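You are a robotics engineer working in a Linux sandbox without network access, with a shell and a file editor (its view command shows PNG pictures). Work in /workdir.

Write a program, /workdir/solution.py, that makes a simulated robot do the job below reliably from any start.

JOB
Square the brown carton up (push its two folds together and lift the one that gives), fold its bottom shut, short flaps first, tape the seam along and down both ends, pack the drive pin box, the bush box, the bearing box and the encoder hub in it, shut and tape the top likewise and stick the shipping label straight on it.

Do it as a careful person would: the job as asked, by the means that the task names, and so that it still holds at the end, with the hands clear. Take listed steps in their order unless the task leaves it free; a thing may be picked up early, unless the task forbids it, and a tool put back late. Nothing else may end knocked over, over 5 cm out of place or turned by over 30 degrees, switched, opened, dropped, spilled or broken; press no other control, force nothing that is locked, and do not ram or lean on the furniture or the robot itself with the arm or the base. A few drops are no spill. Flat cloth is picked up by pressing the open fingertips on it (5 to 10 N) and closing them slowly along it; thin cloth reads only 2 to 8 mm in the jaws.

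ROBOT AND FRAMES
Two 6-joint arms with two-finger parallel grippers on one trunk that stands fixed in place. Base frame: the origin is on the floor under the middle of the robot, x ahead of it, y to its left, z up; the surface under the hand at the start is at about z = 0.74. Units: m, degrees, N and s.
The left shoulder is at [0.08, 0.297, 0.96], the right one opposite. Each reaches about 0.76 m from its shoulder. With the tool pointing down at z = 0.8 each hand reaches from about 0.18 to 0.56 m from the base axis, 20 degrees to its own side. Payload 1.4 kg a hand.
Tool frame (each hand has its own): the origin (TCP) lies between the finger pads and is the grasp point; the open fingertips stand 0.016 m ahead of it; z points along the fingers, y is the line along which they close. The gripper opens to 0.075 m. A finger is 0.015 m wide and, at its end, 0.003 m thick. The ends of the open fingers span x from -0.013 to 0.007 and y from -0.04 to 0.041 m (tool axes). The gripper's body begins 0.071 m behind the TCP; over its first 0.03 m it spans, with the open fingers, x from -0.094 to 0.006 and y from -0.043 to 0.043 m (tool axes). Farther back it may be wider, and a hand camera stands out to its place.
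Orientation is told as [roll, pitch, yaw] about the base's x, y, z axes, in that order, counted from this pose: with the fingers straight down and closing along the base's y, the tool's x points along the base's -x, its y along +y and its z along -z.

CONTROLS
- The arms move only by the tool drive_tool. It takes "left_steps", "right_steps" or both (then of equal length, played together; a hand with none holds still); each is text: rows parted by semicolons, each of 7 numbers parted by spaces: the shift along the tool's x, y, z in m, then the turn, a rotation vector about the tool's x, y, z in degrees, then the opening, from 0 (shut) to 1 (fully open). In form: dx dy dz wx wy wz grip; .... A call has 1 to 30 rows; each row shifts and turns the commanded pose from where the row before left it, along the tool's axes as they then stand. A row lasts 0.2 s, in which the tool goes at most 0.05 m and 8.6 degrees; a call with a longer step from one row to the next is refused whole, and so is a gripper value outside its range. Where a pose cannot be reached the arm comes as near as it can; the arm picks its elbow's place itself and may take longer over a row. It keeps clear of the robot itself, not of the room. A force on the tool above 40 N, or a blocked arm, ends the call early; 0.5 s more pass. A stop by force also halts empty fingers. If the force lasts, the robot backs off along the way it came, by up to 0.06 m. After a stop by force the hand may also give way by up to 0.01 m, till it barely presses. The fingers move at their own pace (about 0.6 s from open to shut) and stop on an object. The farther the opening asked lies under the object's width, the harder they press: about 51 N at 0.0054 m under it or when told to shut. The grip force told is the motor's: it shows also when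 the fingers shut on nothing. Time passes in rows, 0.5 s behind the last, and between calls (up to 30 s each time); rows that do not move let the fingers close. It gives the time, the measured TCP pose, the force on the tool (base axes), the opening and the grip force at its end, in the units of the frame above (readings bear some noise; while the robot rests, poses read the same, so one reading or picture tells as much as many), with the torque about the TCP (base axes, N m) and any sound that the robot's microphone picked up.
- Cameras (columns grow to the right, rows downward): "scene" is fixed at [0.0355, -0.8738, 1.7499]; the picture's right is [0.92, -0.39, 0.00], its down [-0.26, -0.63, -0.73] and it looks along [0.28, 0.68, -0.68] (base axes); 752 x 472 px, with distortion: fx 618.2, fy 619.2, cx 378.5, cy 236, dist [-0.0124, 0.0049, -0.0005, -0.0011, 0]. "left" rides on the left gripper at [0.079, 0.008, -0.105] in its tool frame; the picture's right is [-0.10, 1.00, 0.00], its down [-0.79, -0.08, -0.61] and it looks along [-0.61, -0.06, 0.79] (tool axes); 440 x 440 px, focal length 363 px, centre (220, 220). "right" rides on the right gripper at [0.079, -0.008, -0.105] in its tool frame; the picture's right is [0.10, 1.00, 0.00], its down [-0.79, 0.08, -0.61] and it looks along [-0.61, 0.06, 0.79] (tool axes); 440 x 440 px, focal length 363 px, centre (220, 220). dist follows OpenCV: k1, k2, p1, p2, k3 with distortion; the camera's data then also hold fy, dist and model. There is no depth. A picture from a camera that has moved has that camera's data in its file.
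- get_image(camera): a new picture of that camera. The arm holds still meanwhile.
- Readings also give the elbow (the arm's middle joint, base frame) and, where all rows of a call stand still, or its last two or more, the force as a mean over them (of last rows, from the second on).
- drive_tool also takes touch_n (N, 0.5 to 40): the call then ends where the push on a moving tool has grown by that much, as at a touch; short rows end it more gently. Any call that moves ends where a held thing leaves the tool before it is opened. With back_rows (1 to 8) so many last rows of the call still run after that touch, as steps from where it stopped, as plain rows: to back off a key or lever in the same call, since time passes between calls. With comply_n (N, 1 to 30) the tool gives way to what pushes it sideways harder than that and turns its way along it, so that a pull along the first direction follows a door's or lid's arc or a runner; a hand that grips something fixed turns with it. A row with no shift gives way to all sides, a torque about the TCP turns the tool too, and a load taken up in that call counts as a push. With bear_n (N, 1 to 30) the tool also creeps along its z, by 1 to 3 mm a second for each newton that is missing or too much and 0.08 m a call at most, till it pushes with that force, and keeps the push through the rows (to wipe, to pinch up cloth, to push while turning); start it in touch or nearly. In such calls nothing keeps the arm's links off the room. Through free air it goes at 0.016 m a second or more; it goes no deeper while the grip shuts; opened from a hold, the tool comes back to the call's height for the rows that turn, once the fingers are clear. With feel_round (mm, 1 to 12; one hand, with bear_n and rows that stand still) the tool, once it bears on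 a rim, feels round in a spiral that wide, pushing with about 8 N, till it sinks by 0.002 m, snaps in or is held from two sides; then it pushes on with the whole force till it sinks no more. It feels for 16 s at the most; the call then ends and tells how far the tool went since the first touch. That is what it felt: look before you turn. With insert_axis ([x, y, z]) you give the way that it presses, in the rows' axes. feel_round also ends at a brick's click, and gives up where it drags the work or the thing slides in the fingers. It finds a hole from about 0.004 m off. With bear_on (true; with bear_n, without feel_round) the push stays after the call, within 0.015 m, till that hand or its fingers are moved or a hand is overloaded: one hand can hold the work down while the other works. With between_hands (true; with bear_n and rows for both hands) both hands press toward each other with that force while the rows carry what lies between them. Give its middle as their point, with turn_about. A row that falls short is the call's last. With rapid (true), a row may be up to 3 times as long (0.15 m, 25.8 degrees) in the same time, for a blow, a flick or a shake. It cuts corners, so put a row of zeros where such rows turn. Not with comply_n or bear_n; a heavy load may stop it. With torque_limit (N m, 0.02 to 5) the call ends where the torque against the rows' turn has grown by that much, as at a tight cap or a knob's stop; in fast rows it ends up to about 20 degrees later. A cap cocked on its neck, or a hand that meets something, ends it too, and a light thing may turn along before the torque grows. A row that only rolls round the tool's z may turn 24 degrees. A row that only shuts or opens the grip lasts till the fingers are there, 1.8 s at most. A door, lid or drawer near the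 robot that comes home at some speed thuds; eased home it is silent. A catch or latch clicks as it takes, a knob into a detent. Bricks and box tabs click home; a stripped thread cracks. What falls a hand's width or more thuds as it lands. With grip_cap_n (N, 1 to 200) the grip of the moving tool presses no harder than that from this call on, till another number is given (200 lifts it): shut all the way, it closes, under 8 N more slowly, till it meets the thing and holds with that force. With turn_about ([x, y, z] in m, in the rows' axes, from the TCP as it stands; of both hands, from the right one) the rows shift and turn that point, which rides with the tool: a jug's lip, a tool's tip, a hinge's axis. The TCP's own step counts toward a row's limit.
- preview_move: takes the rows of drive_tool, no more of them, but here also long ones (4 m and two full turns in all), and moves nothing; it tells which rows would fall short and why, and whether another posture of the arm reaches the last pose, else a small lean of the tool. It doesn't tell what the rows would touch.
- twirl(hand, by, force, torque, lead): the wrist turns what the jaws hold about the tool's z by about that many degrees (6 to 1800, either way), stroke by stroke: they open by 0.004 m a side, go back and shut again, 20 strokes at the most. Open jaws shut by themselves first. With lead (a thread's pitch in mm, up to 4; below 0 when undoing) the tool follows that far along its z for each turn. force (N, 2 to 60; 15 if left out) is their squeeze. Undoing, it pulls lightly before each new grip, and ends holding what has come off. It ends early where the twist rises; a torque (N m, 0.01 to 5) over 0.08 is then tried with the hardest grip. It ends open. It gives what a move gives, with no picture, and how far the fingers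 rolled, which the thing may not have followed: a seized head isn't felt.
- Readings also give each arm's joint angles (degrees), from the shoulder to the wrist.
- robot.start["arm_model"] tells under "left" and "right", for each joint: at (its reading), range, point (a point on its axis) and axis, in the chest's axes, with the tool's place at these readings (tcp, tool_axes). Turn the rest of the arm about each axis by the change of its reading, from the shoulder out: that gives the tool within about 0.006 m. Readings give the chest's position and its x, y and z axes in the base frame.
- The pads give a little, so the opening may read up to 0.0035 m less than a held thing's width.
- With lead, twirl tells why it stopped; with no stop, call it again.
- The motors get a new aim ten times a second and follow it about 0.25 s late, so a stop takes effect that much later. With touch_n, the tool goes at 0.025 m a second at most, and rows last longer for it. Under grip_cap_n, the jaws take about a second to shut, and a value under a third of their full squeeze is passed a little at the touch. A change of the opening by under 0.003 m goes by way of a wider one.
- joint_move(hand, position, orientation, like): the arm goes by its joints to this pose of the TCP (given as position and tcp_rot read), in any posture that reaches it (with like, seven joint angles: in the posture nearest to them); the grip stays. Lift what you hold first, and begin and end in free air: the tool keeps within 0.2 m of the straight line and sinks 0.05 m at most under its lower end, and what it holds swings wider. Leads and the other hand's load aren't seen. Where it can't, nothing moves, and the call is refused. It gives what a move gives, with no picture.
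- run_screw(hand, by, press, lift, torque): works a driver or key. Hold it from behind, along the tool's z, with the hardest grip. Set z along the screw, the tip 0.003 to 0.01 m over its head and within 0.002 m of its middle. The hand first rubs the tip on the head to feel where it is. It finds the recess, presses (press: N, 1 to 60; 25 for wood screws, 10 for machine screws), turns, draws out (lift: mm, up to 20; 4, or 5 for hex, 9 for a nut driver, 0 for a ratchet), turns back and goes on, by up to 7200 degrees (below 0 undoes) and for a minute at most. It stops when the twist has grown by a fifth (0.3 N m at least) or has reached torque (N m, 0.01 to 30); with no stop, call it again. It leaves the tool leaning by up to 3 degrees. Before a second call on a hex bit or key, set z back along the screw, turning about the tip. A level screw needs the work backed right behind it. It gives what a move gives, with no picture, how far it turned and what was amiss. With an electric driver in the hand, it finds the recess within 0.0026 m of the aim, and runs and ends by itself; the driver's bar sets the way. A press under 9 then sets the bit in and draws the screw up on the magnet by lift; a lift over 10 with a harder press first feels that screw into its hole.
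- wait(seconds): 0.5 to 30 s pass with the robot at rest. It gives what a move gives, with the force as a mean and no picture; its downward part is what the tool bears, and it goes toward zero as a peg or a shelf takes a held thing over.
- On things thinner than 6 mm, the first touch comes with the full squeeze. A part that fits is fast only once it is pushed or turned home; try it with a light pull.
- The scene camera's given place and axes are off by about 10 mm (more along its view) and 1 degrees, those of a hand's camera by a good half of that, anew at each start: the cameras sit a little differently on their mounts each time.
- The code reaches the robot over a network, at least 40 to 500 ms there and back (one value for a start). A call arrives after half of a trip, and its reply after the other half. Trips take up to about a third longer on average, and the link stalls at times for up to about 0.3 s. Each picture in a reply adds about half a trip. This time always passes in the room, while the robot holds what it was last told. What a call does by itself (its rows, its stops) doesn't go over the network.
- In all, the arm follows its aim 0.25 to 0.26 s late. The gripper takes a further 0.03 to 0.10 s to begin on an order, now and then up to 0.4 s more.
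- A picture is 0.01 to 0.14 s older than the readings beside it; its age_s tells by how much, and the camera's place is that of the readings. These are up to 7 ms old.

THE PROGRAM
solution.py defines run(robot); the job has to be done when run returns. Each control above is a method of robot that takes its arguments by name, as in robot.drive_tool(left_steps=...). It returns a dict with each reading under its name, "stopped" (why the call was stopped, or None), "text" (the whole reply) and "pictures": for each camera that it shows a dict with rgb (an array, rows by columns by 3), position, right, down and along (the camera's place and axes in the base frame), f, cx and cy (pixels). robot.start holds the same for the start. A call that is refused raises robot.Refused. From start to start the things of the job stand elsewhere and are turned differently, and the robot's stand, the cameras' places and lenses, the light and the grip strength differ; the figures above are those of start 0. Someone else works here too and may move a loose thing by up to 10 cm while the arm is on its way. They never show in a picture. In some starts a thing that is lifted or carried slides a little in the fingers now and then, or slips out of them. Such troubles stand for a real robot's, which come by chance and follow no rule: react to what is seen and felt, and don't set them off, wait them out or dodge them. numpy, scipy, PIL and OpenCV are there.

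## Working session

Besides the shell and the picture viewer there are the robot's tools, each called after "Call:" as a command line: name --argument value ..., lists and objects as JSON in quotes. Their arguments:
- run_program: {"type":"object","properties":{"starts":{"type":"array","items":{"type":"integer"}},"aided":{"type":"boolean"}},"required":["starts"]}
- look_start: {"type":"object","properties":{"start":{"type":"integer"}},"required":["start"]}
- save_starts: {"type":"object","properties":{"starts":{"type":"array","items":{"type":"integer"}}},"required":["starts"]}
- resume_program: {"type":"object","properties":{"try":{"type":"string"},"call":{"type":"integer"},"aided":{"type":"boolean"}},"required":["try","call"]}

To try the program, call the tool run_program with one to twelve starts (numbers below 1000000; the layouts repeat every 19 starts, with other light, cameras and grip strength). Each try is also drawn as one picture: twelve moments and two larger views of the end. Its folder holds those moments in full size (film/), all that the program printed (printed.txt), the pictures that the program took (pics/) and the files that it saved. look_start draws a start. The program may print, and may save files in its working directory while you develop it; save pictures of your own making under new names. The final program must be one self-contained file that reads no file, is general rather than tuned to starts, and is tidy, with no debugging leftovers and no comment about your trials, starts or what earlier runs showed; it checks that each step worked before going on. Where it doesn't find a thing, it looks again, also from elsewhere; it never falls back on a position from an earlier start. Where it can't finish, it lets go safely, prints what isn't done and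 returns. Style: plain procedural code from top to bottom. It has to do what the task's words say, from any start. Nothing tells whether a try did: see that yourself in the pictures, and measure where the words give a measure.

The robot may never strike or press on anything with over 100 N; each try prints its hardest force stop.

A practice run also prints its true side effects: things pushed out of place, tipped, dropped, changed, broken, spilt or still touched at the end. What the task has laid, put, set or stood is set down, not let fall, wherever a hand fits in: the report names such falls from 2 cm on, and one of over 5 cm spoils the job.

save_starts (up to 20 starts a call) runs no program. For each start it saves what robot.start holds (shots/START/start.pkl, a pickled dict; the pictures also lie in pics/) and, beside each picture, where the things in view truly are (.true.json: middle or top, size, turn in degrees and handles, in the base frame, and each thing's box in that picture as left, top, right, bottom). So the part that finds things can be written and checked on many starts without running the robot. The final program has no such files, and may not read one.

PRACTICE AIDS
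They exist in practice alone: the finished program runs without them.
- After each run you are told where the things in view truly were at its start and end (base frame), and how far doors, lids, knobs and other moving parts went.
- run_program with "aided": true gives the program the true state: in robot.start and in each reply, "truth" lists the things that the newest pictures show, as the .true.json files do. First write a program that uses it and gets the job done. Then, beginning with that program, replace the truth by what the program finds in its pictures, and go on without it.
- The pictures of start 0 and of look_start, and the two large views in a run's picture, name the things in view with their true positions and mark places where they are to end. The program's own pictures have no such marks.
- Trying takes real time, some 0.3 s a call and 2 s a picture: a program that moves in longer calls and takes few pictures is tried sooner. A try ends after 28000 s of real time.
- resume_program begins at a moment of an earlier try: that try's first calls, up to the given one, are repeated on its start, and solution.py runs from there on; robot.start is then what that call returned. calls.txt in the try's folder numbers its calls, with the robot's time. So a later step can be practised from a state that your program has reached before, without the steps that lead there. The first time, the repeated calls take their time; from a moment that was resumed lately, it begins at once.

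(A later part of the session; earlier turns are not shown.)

```bash
cd /workdir; cat dev/d_see.py dev/e_things.py
```

```text
# ---------------------------------------------------------------- seeing
# Colours are told by log(red / green) and log(green / blue), counted from those of the table.

SHADES = [('table', 0, 0), ('table', -0.05, 0.045), ('brown', 0.41, 0.18), ('brown', 0.5, 0.3), ('orange', 0.62, 0.55),
          ('orange', 0.62, 0.85), ('red', 0.85, -0.08), ('red', 1.4, 0), ('blue', 0, -0.55), ('blue', -0.4, -0.75),
          ('green', -0.3, 0.27), ('grey', 0.21, -0.17), ('grey', 0.21, -0.05)]
COLOURS = ['table', 'brown', 'orange', 'red', 'blue', 'green', 'grey', 'dark', 'hand']
TIPS = np.array([(0.0056, -0.039, 0.0166), (0.0056, 0.039, 0.0166)])
CUBE = np.array([(x, y, z) for x in (-1, 1) for y in (-1, 1) for z in (-1, 1)])


def camera(view):
    """Place and axes (right, down, along) of the camera that took a view."""
    h = view['hand']
    p, R = fk(h, view['joints'] + ZERO[h])
    return p + R @ MOUNT[h][0], R @ MOUNT[h][1]


def to_pixels(view, points, eye, axes):
    c = (points - eye) @ axes
    return c[..., :2] / np.maximum(c[..., 2:], 0.01) * view['f'] + view['centre']


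def project(view, points):
    return to_pixels(view, points, *camera(view))


def rays(view, pixels):
    return np.column_stack([(pixels - view['centre']) / view['f'], np.ones(len(pixels))])


def on_level(view, pixels, z):
    """Where the rays through these pixels meet a level plane."""
    eye, axes = camera(view)
    d = rays(view, pixels) @ axes.T
    return eye + d * (z - eye[2]) / np.minimum(d[:, 2:], -0.05)


def fill(image, pixels, value, rim=0):
    hull = cv2.convexHull(np.clip(pixels, -3000, 3000).round().astype(np.int32))
    cv2.fillConvexPoly(image, hull, value)
    if rim:
        cv2.polylines(image, [hull], True, value, 2 * rim)


def chroma(view):
    smooth = cv2.GaussianBlur(view['rgb'].astype(np.float32), (0, 0), 0.8)
    logs = np.log(smooth + 6)
    return logs[..., 0] - logs[..., 1], logs[..., 1] - logs[..., 2], smooth.max(axis=2)


def table_colour(views):
    """The table is what these views show most of among the greenish colours."""
    a, b, light = np.stack([chroma(v) for v in views], axis=1)[:, :, ::4, ::4].reshape(3, -1)
    green = (b - a > 0.2) & (b - a < 0.7) & (light > 50)
    if green.sum() < 2000:
        raise Failed('the table is not to be seen')
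    green &= np.abs(a - np.percentile(a[green], 15)) < 0.12
    return [np.median(c[green]) for c in (a, b, light)]


def sort_colours(view):
    """Gives each pixel of a view its colour's number, and its brightness against the table's."""
    a, b, light = chroma(view)
    a0, b0, usual = S['table'][view['hand']]
    table = (np.hypot(a - a0, b - b0) < 0.08) & (light > 50)
    view['light'] = light / (np.median(light[table]) if table.sum() > 2000 else usual)
    nearest = np.argmin([(a - a0 - sa) ** 2 + (b - b0 - sb) ** 2 for _, sa, sb in SHADES], axis=0)
    colour = np.array([COLOURS.index(s[0]) for s in SHADES], np.uint8)[nearest]
    colour[view['light'] < np.where(colour == COLOURS.index('grey'), 0.6, 0.3)] = COLOURS.index('dark')
    _, patches, stats, _ = cv2.connectedComponentsWithStats((colour == COLOURS.index('brown')).astype(np.uint8), connectivity=4)
    colour[(patches > 0) & (stats[patches, cv2.CC_STAT_AREA] < 1500)] = COLOURS.index('dark')
    jaw = np.vstack([FINGER, FINGER * (1, 0, 1)]) + view['gap'] / 2 * Y
    for part in (jaw, jaw * (1, -1, 1), CUBE * (0.056, 0.09, 0.012) + (-0.044, 0, -0.078)):
        fill(colour, to_pixels(view, part, *MOUNT[view['hand']]), COLOURS.index('hand'), 5)
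    view.update(colour=colour, outlines={})


def mask(view, colour):
    if colour == 'white':
        return mask(view, 'grey') & (view['light'] > 1.15)
    return view['colour'] == COLOURS.index(colour)


def sample(image, pixels, how=cv2.INTER_LINEAR):
    return cv2.remap(image, np.asarray(pixels, np.float32), None, how, borderMode=cv2.BORDER_REPLICATE)


def outline(view, colour):
    """Points (u, v, and the outward normal) where a colour borders on the table; white and brown also stand out against some more."""
    if colour not in view['outlines']:
        outside = mask(view, 'table')
        if colour == 'white':
            outside |= (view['light'] < 1) & ~mask(view, 'hand')
        if colour == 'brown':
            outside |= mask(view, 'grey')
        inside = cv2.morphologyEx(mask(view, colour).astype(np.uint8), cv2.MORPH_OPEN, np.ones((3, 3)))
        contours = cv2.findContours(inside, cv2.RETR_LIST if colour == 'brown' else cv2.RETR_EXTERNAL, cv2.CHAIN_APPROX_NONE)[0]
        p = np.vstack([np.zeros((1, 2))] + [c[::4, 0] for c in contours if len(c) > 30])
        soft = cv2.GaussianBlur(inside.astype(np.float32), (0, 0), 2.5)
        n = -sample(np.dstack(np.gradient(soft)[::-1]), p[None])[0]
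        n = n / (np.linalg.norm(n, axis=1, keepdims=True) + 1e-9)
        along = p[:, None] + np.arange(-3, 6)[:, None] * n[:, None]
        good = sample(outside.astype(np.uint8), along[:, -2:], cv2.INTER_NEAREST).all(axis=1)
        good &= (along > 2).all(axis=(1, 2)) & (along < len(inside) - 3).all(axis=(1, 2))
        profile = sample(view['rgb'].astype(np.float32), along)
        if colour == 'white':
            profile = profile.mean(axis=2, keepdims=True)
        else:
            profile = profile - profile.mean(axis=2, keepdims=True)
        step = profile[:, :1] - profile[:, -1:]
        share = np.clip(((profile - profile[:, -1:]) * step).sum(2) / ((step ** 2).sum(2) + 1e-6), 0, 1)
        view['outlines'][colour] = np.hstack([p + (share.sum(1)[:, None] - 3.5) * n, n])[good]
    return view['outlines'][colour]


def silhouette(view, pieces):
    """Points (u, v, normal) round a set of convex pieces as a view shows them, and the two corners that each lies between."""
    eye, axes = camera(view)
    found, hulls, first = [np.zeros((0, 7))], [], 0
    for k, piece in enumerate(pieces):
        if ((piece - eye) @ axes[:, 2]).min() > 0.02:
            uv = to_pixels(view, piece, eye, axes)
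            a = cv2.convexHull(uv.astype(np.float32), returnPoints=False)[:, 0]
            b = np.roll(a, -1)
            length = np.linalg.norm(uv[b] - uv[a], axis=1) + 1e-9
            normal = (uv[b] - uv[a])[:, ::-1] * (1, -1) / length[:, None]
            count = np.clip(length / 4, 1, 200).astype(int)
            i = np.repeat(np.arange(len(a)), count)
            t = (np.arange(len(i)) - np.repeat(np.cumsum(count) - count, count) + 0.5) / count[i]
            found.append(np.column_stack([uv[a[i]] + t[:, None] * (uv[b] - uv[a])[i], normal[i], first + a[i], first + b[i], 0 * i + k]))
            hulls.append((k, normal, (uv[a] * normal).sum(1)))
        first += len(piece)
    found = np.vstack(found)
    found = found[(np.abs(found[:, :2] - view['centre']) < 300).all(axis=1)]
    for k, normal, reach in hulls:
        found = found[(found[:, 6] == k) | ((found[:, :2] @ normal.T - reach).max(axis=1) > -0.5)]
    return found


def pair_up(view, shape, reach):
    """For the seen outline points within reach of a shape's: their rays, and the numbers of the corners of their edge."""
    pairs, first = [np.zeros((0, 5))], 0
    for colour, pieces in shape.items():
        seen = outline(view, colour)
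        model = silhouette(view, pieces) if len(seen) else []
        if len(model):
            d = cdist(seen[:, :2], model[:, :2]) + 1000 * (seen[:, 2:] @ model[:, 2:4].T < 0.8)
            pairs.append(np.hstack([rays(view, seen[:, :2]), first + model[d.argmin(axis=1), 4:6]])[d.min(axis=1) < reach])
        first += sum(len(piece) for piece in pieces)
    return np.vstack(pairs)


def misses(view, eye, axes, shape, pairs):
    """Pixels by which paired outline points miss their edges."""
    corners = (np.vstack([piece for pieces in shape.values() for piece in pieces]) - eye) @ axes
    lines = np.cross(corners[pairs[:, 3].astype(int)], corners[pairs[:, 4].astype(int)])
    return view['f'] * (lines * pairs[:, :3]).sum(1) / (np.hypot(lines[:, 0], lines[:, 1]) + 1e-12)


def improve(residuals, x, guess, spread, scale):
    """One robust Gauss-Newton step; 'guess' and 'spread' tell what was known before."""
    r = residuals(x)
    J = np.column_stack([(residuals(x + 1e-3 * d) - r) / 1e-3 for d in np.diag(spread)])
    w = 1 / (1 + (r / scale) ** 2) / (4 + scale ** 2)
    return x - spread * np.linalg.solve((J.T * w) @ J + np.eye(len(x)), (J.T * w) @ r + (x - guess) / spread)


def block(middle, axes, half):
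    return middle + CUBE * half @ axes.T


def drum(middle, axes, radius, half):
    a = np.radians(np.arange(0, 360, 15))
    return middle + np.array([(radius * np.cos(t), radius * np.sin(t), z) for t in a for z in (-half, half)]) @ axes.T


def find_tips(h, views):
    """Pixels of the two open fingertips."""
    bright = cv2.resize(np.max([v['light'] for v in views], axis=0), None, fx=4, fy=4)
    seen = []
    for u, v in to_pixels(views[0], TIPS, *MOUNT[h]):
        left, top = max(0, int(4 * (u - 60))), int(4 * (v - 60))
        patch = bright[top:top + 560, left:left + 480]
        dark = patch < (np.percentile(patch, 5) + np.percentile(patch[:200], 30)) / 2
        _, parts, stats, _ = cv2.connectedComponentsWithStats(dark.astype(np.uint8))
        rows, columns = np.nonzero(parts == 1 + stats[1:, cv2.CC_STAT_AREA].argmax())
        seen.append(vec(left + columns[rows < rows.min() + 12].mean() + 0.5, top + rows.min()) / 4 - 0.5)
    return np.array(seen)


def look(h):
    pause()
    picture = S['robot'].get_image(camera=h)['pictures'][h]
    view = dict(hand=h, rgb=np.asarray(picture['rgb']), f=picture['f'], centre=vec(picture['cx'], picture['cy']) - 0.5,
                gap=gap(h), joints=bent_joints(h))
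    if h in S['table']:
        sort_colours(view)
    return view


def fit(views, shape_at, guess, spread, reaches=(40, 20, 10, 5, 3)):
    """The numbers for which a shape lies best on the outlines seen."""
    x, cameras = guess, [camera(v) for v in views]
    for reach in reaches:
        pairs = [pair_up(v, shape_at(x), reach) for v in views]

        def residuals(y):
            shape = shape_at(y)
            return np.concatenate([misses(v, *c, shape, p) for v, c, p in zip(views, cameras, pairs)])

        x = improve(residuals, x, guess, spread, reach / 4)
    return x


def cover(view, pieces):
    image, (eye, axes) = np.zeros_like(view['colour']), camera(view)
    for piece in pieces:
        fill(image, to_pixels(view, piece, eye, axes), 1)
    return image


def agreement(views, shape):
    """How many points of a shape's outline the views bear out (in the direction with the fewest), and how many they gainsay."""
    good = bad = 0
    for view in views:
        normals = [np.zeros((1, 2))]
        for colour, pieces in shape.items():
            s, covered = silhouette(view, pieces), cover(view, pieces)
            s = s[(np.abs(s[:, :2] - view['centre']) < 212).all(axis=1)]
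            (u0, v0), (u1, v1) = ((s[:, :2] + d * s[:, 2:4]).round().astype(int).T for d in (-4, 4))
            own, table, edge = mask(view, colour), mask(view, 'table'), covered[v0, u0] > covered[v1, u1]
            normals.append(s[edge & own[v0, u0] & ~own[v1, u1] & ~mask(view, 'hand')[v1, u1], 2:4])
            bad += (edge & (table[v0, u0] | own[v0, u0] & own[v1, u1])).sum()
        normals = np.vstack(normals)
        good += 2 * np.linalg.eigvalsh(normals.T @ normals)[0]
    return good, bad


def misfit(views, shape):
    """The pixels that tell against a brown shape, as a share of all that it covers or that have its colour."""
    wrong, counted = 0, 2000
    for view in views:
        covered = cover(view, shape['brown'])
        away = cv2.distanceTransform(1 - covered, cv2.DIST_L1, 3)
        bare = (cv2.erode(covered, np.ones((5, 5))) > 0) & (mask(view, 'table') | mask(view, 'grey'))
        own = mask(view, 'brown') & (away < 80)
        wrong += bare.sum() + (own & (away > 3)).sum()
        counted += bare.sum() + own.sum()
    return wrong / counted


CELL = 0.005
GRID = np.stack(np.meshgrid(np.arange(0.05, 1.0, CELL), np.arange(-0.95, 0.7, CELL)), axis=2)


def from_above(views, colour, z):
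    """For each cell of the grid at a height, the share of the views that show a colour there."""
    shown, seen = 0, 0.01
    for view in views:
        pixels = project(view, np.dstack([GRID, np.full(GRID.shape[:2], z)]))
        free = sample(mask(view, 'hand').astype(np.float32), pixels) < 0.5
        free &= (np.abs(pixels - view['centre']) < 218).all(axis=2)
        shown, seen = shown + free * sample(mask(view, colour).astype(np.float32), pixels), seen + free
    return (shown / (seen + 0.3)).astype(np.float32)


def table_top(views):
    """The outline of the table top."""
    top = cv2.morphologyEx((from_above(views, 'table', TABLE) > 0.4).astype(np.uint8), cv2.MORPH_OPEN, np.ones((7, 7)))
    return cv2.convexHull(GRID[top > 0].astype(np.float32))


def likely_places(views, shape_at, yaws, count=3):
    """The places (x, y, yaw) where the views, taken from above, look most like a shape."""
    maps, scores, within_table = {}, [], np.zeros(GRID.shape[:2], np.float32)
    fill(within_table, (S['table top'][:, 0] - GRID[0, 0]) / CELL, 1)
    for yaw in yaws:
        score = 0
        for colour, pieces in shape_at(vec(0, 0, yaw)).items():
            corners = np.vstack(pieces)
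            if colour not in maps:
                level = corners[:, 2].mean() if np.ptp(corners[:, 2]) < 0.08 else TABLE
                maps[colour] = [within_table * from_above(views, c, level) for c in (colour, 'table')]
            own, table = maps[colour]
            half = int(np.abs(corners[:, :2]).max() / CELL) + 8
            inner = np.zeros((2 * half + 1,) * 2, np.uint8)
            fill(inner, corners[:, :2] / CELL + half, 1)
            ring = cv2.dilate(inner, np.ones((13, 13))) - cv2.dilate(inner, np.ones((5, 5)))
            within = cv2.filter2D(own - 0.2 * table, -1, inner / inner.sum())
            score = score + within * (1 + cv2.filter2D(table - own, -1, ring / ring.sum()))
        scores.append(score)
    best, places = np.max(scores, axis=0), []
    for _ in range(count):
        cell = np.unravel_index(best.argmax(), best.shape)
        places.append(vec(*GRID[cell], yaws[np.argmax([s[cell] for s in scores])]))
        best[np.linalg.norm(GRID - GRID[cell], axis=2) < 0.04] = -9
    return places


# ---------------------------------------------------------------- the things
# A thing's place is (x, y, yaw); its shape is a set of convex pieces for each of its colours.
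# The opened carton's place goes on with the angle between its walls and those of its eight flaps.

PARTS = {'drive pin box': ('green', vec(0.075, 0.042, 0.03)), 'bush box': ('red', vec(0.075, 0.05, 0.03)),
         'bearing box': ('blue', vec(0.052, 0.052, 0.02)), 'encoder hub': ('grey', vec(0.054, 0.054, 0.026))}
BULK = {'flat carton': [(0, -0.085, 0.137, 0.205, 0.014)],                 # middle, half sizes, height
        'lying carton': [(0, 0, 0.14, 0.138, 0.175)], 'standing carton': [(0, 0, 0.092, 0.128, 0.19)],
< truncated lines 311-315 >
...ange(-50, 51, 10), 'tape gun': range(-180, 180, 12),
        'label': range(-60, 61, 15), 'leaflet': range(-20, 21, 10), 'drive pin box': range(0, 180, 20),
        'bush box': range(0, 180, 20), 'bearing box': range(0, 90, 15), 'encoder hub': [0]}
LOOSE = vec(0.03, 0.03, 20)
LYING, INVERTED, LYING_SHUT, UPRIGHT = 90, 180, 270, 360      # how far the carton is tipped from upright
BOTTOM, TOP = slice(4, 8), slice(8, 12)                       # its flaps in its place: left, right and the long ones
RIM = {INVERTED: TABLE + 0.188, UPRIGHT: TABLE + 0.105}


def placed(at, z=0.0):
    return vec(at[0], at[1], TABLE + z), rz(at[2])


def on(at, relative, z=0.0):
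    """A pose given from a thing's place."""
    o, C = placed(at, z)
    return o + C @ relative[0], C @ relative[1]


def flat_shape(at):
    """The flat carton's place is the middle of the long wall that lies on the table."""
    o, C = placed(at)
    pieces = []
    for y0, z0, y1, z1 in ((0.12, 0, -0.12, 0), (-0.12, 0, -0.29, 0.0065), (0.12, 0.004, -0.05, 0.0105), (-0.05, 0.0105, -0.29, 0.0105)):
        for reach, inset in ((0.0505, 0), (0.1367 if z0 == z1 else 0.133, 0.0035)):
            pieces.append(o + np.array([(x, y, z + t) for x in (-reach, reach) for t in (0, 0.0035)
                                        for y, z in ((y0 - inset, z0), (y1 + inset, z1))]) @ C.T)
    return {'brown': pieces}


def carton_frame(at, tipped):
    """The middle between the carton's walls, and its axes: y along the seam, z toward its top."""
    o, C = placed(at, RIM[tipped] - TABLE - 0.0505 if tipped in RIM else 0.088)
    return o, C @ ry(tipped)


def carton_shape(at):
    slant = rz(90 - at[3]) @ X
    walls = [(s * 0.12 * Y, slant, 0.085, s * cross(Z, slant), 0.083) for s in (1, -1)]
    walls += [(s * 0.085 * slant, Y, 0.12, s * X, 0.086) for s in (1, -1)]
    pieces = [m + CUBE * (0.0018, half + 0.0025, 0.0505) @ np.array([out, t, Z]) + 0.0019 * out for m, t, half, out, _ in walls]
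    for end, angles in ((-Z, at[BOTTOM]), (Z, at[TOP])):
        for (m, t, half, out, length), a in zip(walls, np.radians(angles)):
            root = m + 0.0505 * end + 0.003 * (out * np.cos(a) + end * np.sin(a))
            pieces.append(np.array([root + s * (half - 0.0035) * t + r * (end * np.cos(a) - out * np.sin(a))
                                    for s in (-1, 1) for r in (-0.001, length)]))
    o, C = carton_frame(at, S['tipped'])
    if S['tipped'] not in RIM:
        o = o - 0.085 * (1 - slant[0]) * Z
    return {'brown': [o + piece @ C.T for piece in pieces]}


def gun_shape(o, G):
    return {'orange': [drum(o + G @ vec(0.037, 0.0098, 0.001), G, 0.0535, 0.0245)],
            'red': [block(o + G @ vec(-0.088, -0.017, 0), G, (0.0635, 0.01, 0.0155))]}


def shape_of(name, at):
    if name == 'flat carton':
        return flat_shape(at)
    if name == 'carton':
        return carton_shape(np.concatenate([at, S['at'][name][len(at):]]))
    if name == 'tape gun':
        return gun_shape(*placed(at, 0.029))
    if name == 'label':
        return {'white': [block(*placed(at, 0.075), (0.0572, 0.0383, 0.0001))]}
    if name == 'leaflet':
        o, C = placed(at)
        return {'grey': [o + np.array([(x, y, z) for x, z in ((-0.0965, 0), (0.03, 0.265), (0.0965, 0)) for y in (-0.21, 0.21)]) @ C.T]}
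    colour, size = PARTS[name]
    if name == 'encoder hub':
        return {colour: [drum(*placed(at, 0.004), 0.027, 0.004), drum(*placed(at, 0.013), 0.0125, 0.013)]}
    return {colour: [block(*placed(at, size[2] / 2), size / 2)]}


def boxes_of(name, at):
    o, C = placed(at)
    if name == 'carton':
        corners = (np.vstack(shape_of(name, at)['brown']) - o) @ C
        return [(o + C @ (corners.max(axis=0) + corners.min(axis=0)) / 2, C, np.ptp(corners, axis=0) / 2)]
    return [(o + C @ vec(x, y, height / 2), C, vec(a, b, height / 2)) for x, y, a, b, height in BULK[name]]


def stuffing(boxes):
    """Balls that fill these boxes."""
    balls = []
    for middle, axes, half in boxes:
        r = min(half.min(), max(0.012, half.max() / 6))
        inner = np.stack(np.meshgrid(*(np.linspace(r - s, s - r, int(s / r + 0.9)) for s in half)), axis=3).reshape(-1, 3)
        balls.append(np.column_stack([middle + inner @ axes.T, np.full(len(inner), r)]))
    return np.vstack(balls)


def inland(p):
    """How far a point lies inside the table's edge."""
    return cv2.pointPolygonTest(S['table top'], (float(p[0]), float(p[1])), True)


def note(name, at):
    S['at'][name] = np.array(at, float)
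    S['room'][name] = boxes_of(name, at)


def forget(name):
    S['room'].pop(name, None)


# ---------------------------------------------------------------- finding

SURVEY = {'right': [(38, -6, 86, 68, 76, 91), (47, -9, 151, -8, 78, 93), (-55, 2, 153, 24, 23, 101), (-28, 37, 72, 76, 106, 27),
                    (11, 15, 129, 21, 154, -40), (30, 36, 104, 74, 155, -88), (46, 15, 103, 54, 77, -93),
                    (13, 7, 113, 65, 74, -67), (-42, 17, 115, 66, 56, -1)],
          'left': [(50, 15, 85, 62, 82, 47), (41, -2, 148, -9, 60, 89), (21, 14, 126, 5, 69, 89), (17, 45, 80, 58, 21, 104),
                   (-24, 17, 136, 69, 29, 95), (-35, 13, 132, 68, 26, 36), (52, -5, 85, 69, 101, -61),
                   (26, 26, 92, 57, 82, -101), (64, 4, 136, 59, 139, -45), (15, -18, 108, 76, 90, 0)]}
HOME = {'left': (vec(0.3, 0.38, 0.98), rpy(0, -10, 20)), 'right': (vec(0.3, -0.5, 0.98), rpy(0, -10, -20))}
ERROR_SPREAD = vec(1, 1.5, 1.5, 2.5, 2.5, 2.5, 12, 10, 8, 1.5, 1.5, 6, 6, 6, 0.6, 0.6, 0.6)


def rest(*hands):
    for h in hands:
        if norm(S['goal'][h][0] - HOME[h][0]) > 0.03:
            travel(**{h: HOME[h]}, opening=None if S['holding'][h] else 1)


def viewpoint(h, target, distance, side):
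    """A free pose in which a hand's camera sees a point beyond the fingers, as nearly as may be from a given side."""
    now, boxes, other = ik(h, *S['goal'][h]), obstacles(), other_arm(h)
    for up, nearer, offs in ((0.25, 1, (12, 24)), (0.1, 0.9, (12, 24, 36)), (0.15, 0.8, (15, 30, 45, 60))):
        aim, options = frame(MOUNT[h][1] @ vec(0, -up, 1), x=X), []
        for off, azimuth in [(0, 0)] + [(off, a) for off in offs for a in range(0, 360, 45)]:
            d = frame(side, x=vec(1, 0.03, 0.01)) @ rz(azimuth) @ ry(off) @ Z
            for spin in range(0, 360, 20):
                R = frame(-d, x=vec(0.03, 1, 0.01)) @ rz(spin) @ aim.T
                p = target + nearer * distance * d - R @ MOUNT[h][0]
                if d[2] > 0.4 and margin(h, p, R) > 6:
                    options.append((off + 0.12 * np.abs(ik(h, p, R) - now).max(), p, R))
        for _, p, R in sorted(options, key=lambda o: o[0]):
            if clearance(h, ik(h, p, R), 1, boxes, other) > 0.025:
                return p, R
    raise Failed('the %s hand finds no place to look from' % h)


def look_at(h, target, distance, side):
    travel(**{h: viewpoint(h, target, distance, side)}, opening=None if S['holding'][h] else 1)
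    return look(h)


def sweep(side):
    """Views of the whole table from above."""
    views = []
    for h, ys in (('left', (0.33, 0.18, 0.03, -0.1)), ('right', (-0.1, -0.28, -0.46, -0.64))):
        rest(OTHER[h])
        for y, x in zip(np.repeat(ys, 2), (0.3, 0.52, 0.52, 0.3) * 2):
            try:
                views.append(look_at(h, vec(x, y, TABLE), 0.36, side))
            except Failed as trouble:
                print(trouble)
    return views


def locate(name, views):
    """Fits a thing to these views, first near its last place, then anywhere. True if they bear it out."""
    def shape_at(at):
        return shape_of(name, at)

    def tried(at, reaches):
        at = np.concatenate([at, S['at'].get(name, at)[len(at):]])
        spread = LOOSE if len(at) == 3 else np.concatenate([LOOSE, [S['leaning']], np.where(at[4:] < 60, 5, 0.001)])
        at = fit(views, shape_at, at, spread, reaches)
        if name == 'carton':
            at = fit(views, shape_at, with_flaps_as_seen(views, at), spread, (8, 4, 3))
        good, bad = agreement(views, shape_at(at))
        if 'carton' in name:
            return good * (1 - misfit(views, shape_at(at)) / 0.07), at
        return good - {'leaflet': 0.3, 'drive pin box': 0.3, 'tape gun': 0.7}.get(name, 2) * bad, at

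    mark, at = tried(S['at'][name], (40, 25, 15, 8, 4, 3)) if name in S['at'] else (0, None)
    if mark < 25:
        places = likely_cartons(views) if name == 'carton' else likely_places(views, shape_at, YAWS[name])
        mark, at = max((tried(at, (25, 15, 8, 4, 3)) for at in places), key=lambda t: t[0])
    if mark >= 25:
        note(name, at)
    return mark >= 25


def upper_flaps():
    return BOTTOM if S['tipped'] == INVERTED else TOP


def with_flaps_as_seen(views, at):
    """A flap is taken to be as it was left, unless the views tell otherwise."""
    numbers = np.arange(len(at))
    for i in numbers[upper_flaps()]:
        options = [np.where(numbers == i, angle, at) for angle in (at[i], 0, 25, 50, 100 if i % 4 < 2 else 90)]
        at = options[np.argmin([misfit(views, carton_shape(o)) + 0.005 * (k > 0) for k, o in enumerate(options)])]
    return at


def likely_cartons(views):
    """The places round its last one where the opened carton fits these views best."""
    last = S['at']['carton'][:3]
    corners = np.vstack(shape_of('carton', vec(0, 0, 0))['brown'])
    small = [dict(view, colour=view['colour'][1::4, 1::4], f=view['f'] / 4, centre=(view['centre'] - 1) / 4) for view in views]
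    steps = 0.03 * np.arange(-5, 6)
    places = [last + (x, y, yaw) for x in steps for y in steps for yaw in range(-45, 46, 15)]
    return sorted(places, key=lambda at: misfit(small, {'brown': [corners @ rz(at[2]).T + (*at[:2], 0)]}))[:4]


def find(name):
    """Looks for a thing where it was last, from several sides, and then all over the table."""
    views, middle = [], placed(S['at'][name], 0.02)[0]
    h = 'left' if middle[1] > -0.05 else 'right'
    if norm(S['goal'][OTHER[h]][0] - middle) < 0.3:
        rest(OTHER[h])
    for side, distance in ((Z, 0.3), (vec(-0.5, 0.4, 1), 0.36), (vec(-0.5, -0.4, 1), 0.36)):
        views.append(look_at(h, middle, distance, side))
        if locate(name, views):
            return
    if not locate(name, sweep(vec(-0.2, 0, 1))):
        raise Failed('the %s is not to be seen' % name)


def carton_view(name, h, azimuth):
    middle, C, half = S['room'][name][0]
    side = rz(azimuth) @ X
    if name == 'carton':
        return look_at(h, vec(*middle[:2], TABLE + min(0.12, half[2])), 0.5, side + 0.9 * Z)
    return look_at(h, middle + 0.11 * np.sign(side[1]) * C[:, 1], 0.38, side + 3 * Z)


def locate_carton(name, views):
    """While the carton is being tipped, it may stand either way."""
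    for S['tipped'] in S['tippings']:
        if locate(name, views):
            S['tippings'] = [S['tipped']]
            return True
    return False


def find_carton(name='carton'):
    """Looks at the carton with each hand from its own side, and from more sides if need be."""
    views = []
    for h, azimuth in (('left', 115), ('right', -135), ('left', 150), ('right', -170), ('left', 90)):
        try:
            views.append(carton_view(name, h, azimuth))
        except Failed as trouble:
            print(trouble)
        if len(views) > 1 and locate_carton(name, views):
            return views
    views += sweep(vec(-0.2, 0, 1))
    check(locate_carton(name, views), 'the carton is not to be seen')
    return views


def still_there(name='carton', hands=HANDS):
    """A last look before the hands touch the carton."""
    if S['rehearsal'] is None:
        views = [look(h) for h in hands]
        check(misfit(views, shape_of(name, S['at'][name])) < 0.2, 'the carton is not where it was')


def calibrate(views, places, errors, reaches):
    """Adjusts the errors of both arms and the things' places till all views agree. Gives them and the misfit in pixels."""
    tips = {h: find_tips(h, [v for v in views if v['hand'] == h]) for h in HANDS}
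    usual = [solve(vec(x, y, 0.85), rpy(0, 0, 0)) for x, y in ((0.25, -0.15), (0.45, -0.3), (0.25, -0.45))]

    def shapes(x):
        for h, e in zip(HANDS, x[:34].reshape(2, 17)):
            set_errors(h, e)
        return [shape_of(name, at) for name, at in zip(places, x[34:].reshape(-1, 3))]

    def residuals(x):
        all_shapes = shapes(x)
        r = [misses(v, *c, all_shapes[i], p) for v, found in zip(views, pairs) for c in [camera(v)] for i, p in found]
        for h in HANDS:
            r += [(to_pixels(views[0], TIPS, *MOUNT[h]) - tips[h]).ravel()] * 8
            r += [200 * (SIDE[h] @ fk(h, q + ZERO[h])[0] - chain(q)[0]) for q in usual]
        return np.concatenate(r)

    x = np.concatenate([errors, *places.values()])
    guess = np.concatenate([0 * errors, *places.values()])
    spread = np.concatenate([ERROR_SPREAD] * 2 + [LOOSE] * len(places))
    for reach in reaches:
        all_shapes = shapes(x)
        pairs = [[(i, p) for i, s in enumerate(all_shapes) for p in [pair_up(v, s, reach)] if len(p) > 4] for v in views]
        x = improve(residuals, x, guess, spread, reach / 4)
    shapes(x)
    return x[:34], dict(zip(places, x[34:].reshape(-1, 3)))


def survey():
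    """Looks at the table in many postures, calibrates arms and cameras by it, and finds all things."""
    S.update(at={}, table={}, tippings=[LYING], room={'unknown': [(vec(0.45, 0, TABLE), np.eye(3), vec(0.3, 1, 0.085)),
                                                (vec(0.75, -0.28, 0.87), np.eye(3), vec(0.17, 0.38, 0.15))]})
    views = []
    for h, postures in SURVEY.items():
        rest(OTHER[h])
        for q in postures:
            travel(**{h: fk(h, vec(*q))}, opening=1)
            views.append(look(h))
        S['table'][h] = table_colour(views[-len(postures):])
    for view in views:
        sort_colours(view)
    S['table top'] = table_top(views)
    place = likely_places(views, flat_shape, YAWS['flat carton'])[0]
    errors, places = calibrate(views, {'flat carton': place}, np.zeros(34), (60, 40, 25, 15, 8, 5))
    S['table top'] = table_top(views)
    note('flat carton', places['flat carton'])
    missing = [name for name in (*PARTS, 'tape gun', 'label') if not locate(name, views)]
    errors, places = calibrate(views, S['at'], errors, (8, 5, 3, 3))
    for name, at in places.items():
        note(name, at)
    for h in HANDS:
        S['goal'][h] = pose(h)
        good, bad = agreement([v for v in views if v['hand'] == h], flat_shape(S['at']['flat carton']))
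        if good < 150 or bad > 0.12 * good:
            raise Failed('the views of the %s hand do not agree' % h)
    missing += [] if locate('leaflet', views) else ['leaflet']
    for side in (vec(-0.5, 0.3, 1), vec(-0.1, -0.4, 1)):
        views = sweep(side) if missing else views
        missing = [name for name in missing if not locate(name, views)]
    if missing:
        raise Failed('not to be seen: ' + ', '.join(missing))
    forget('unknown')
```

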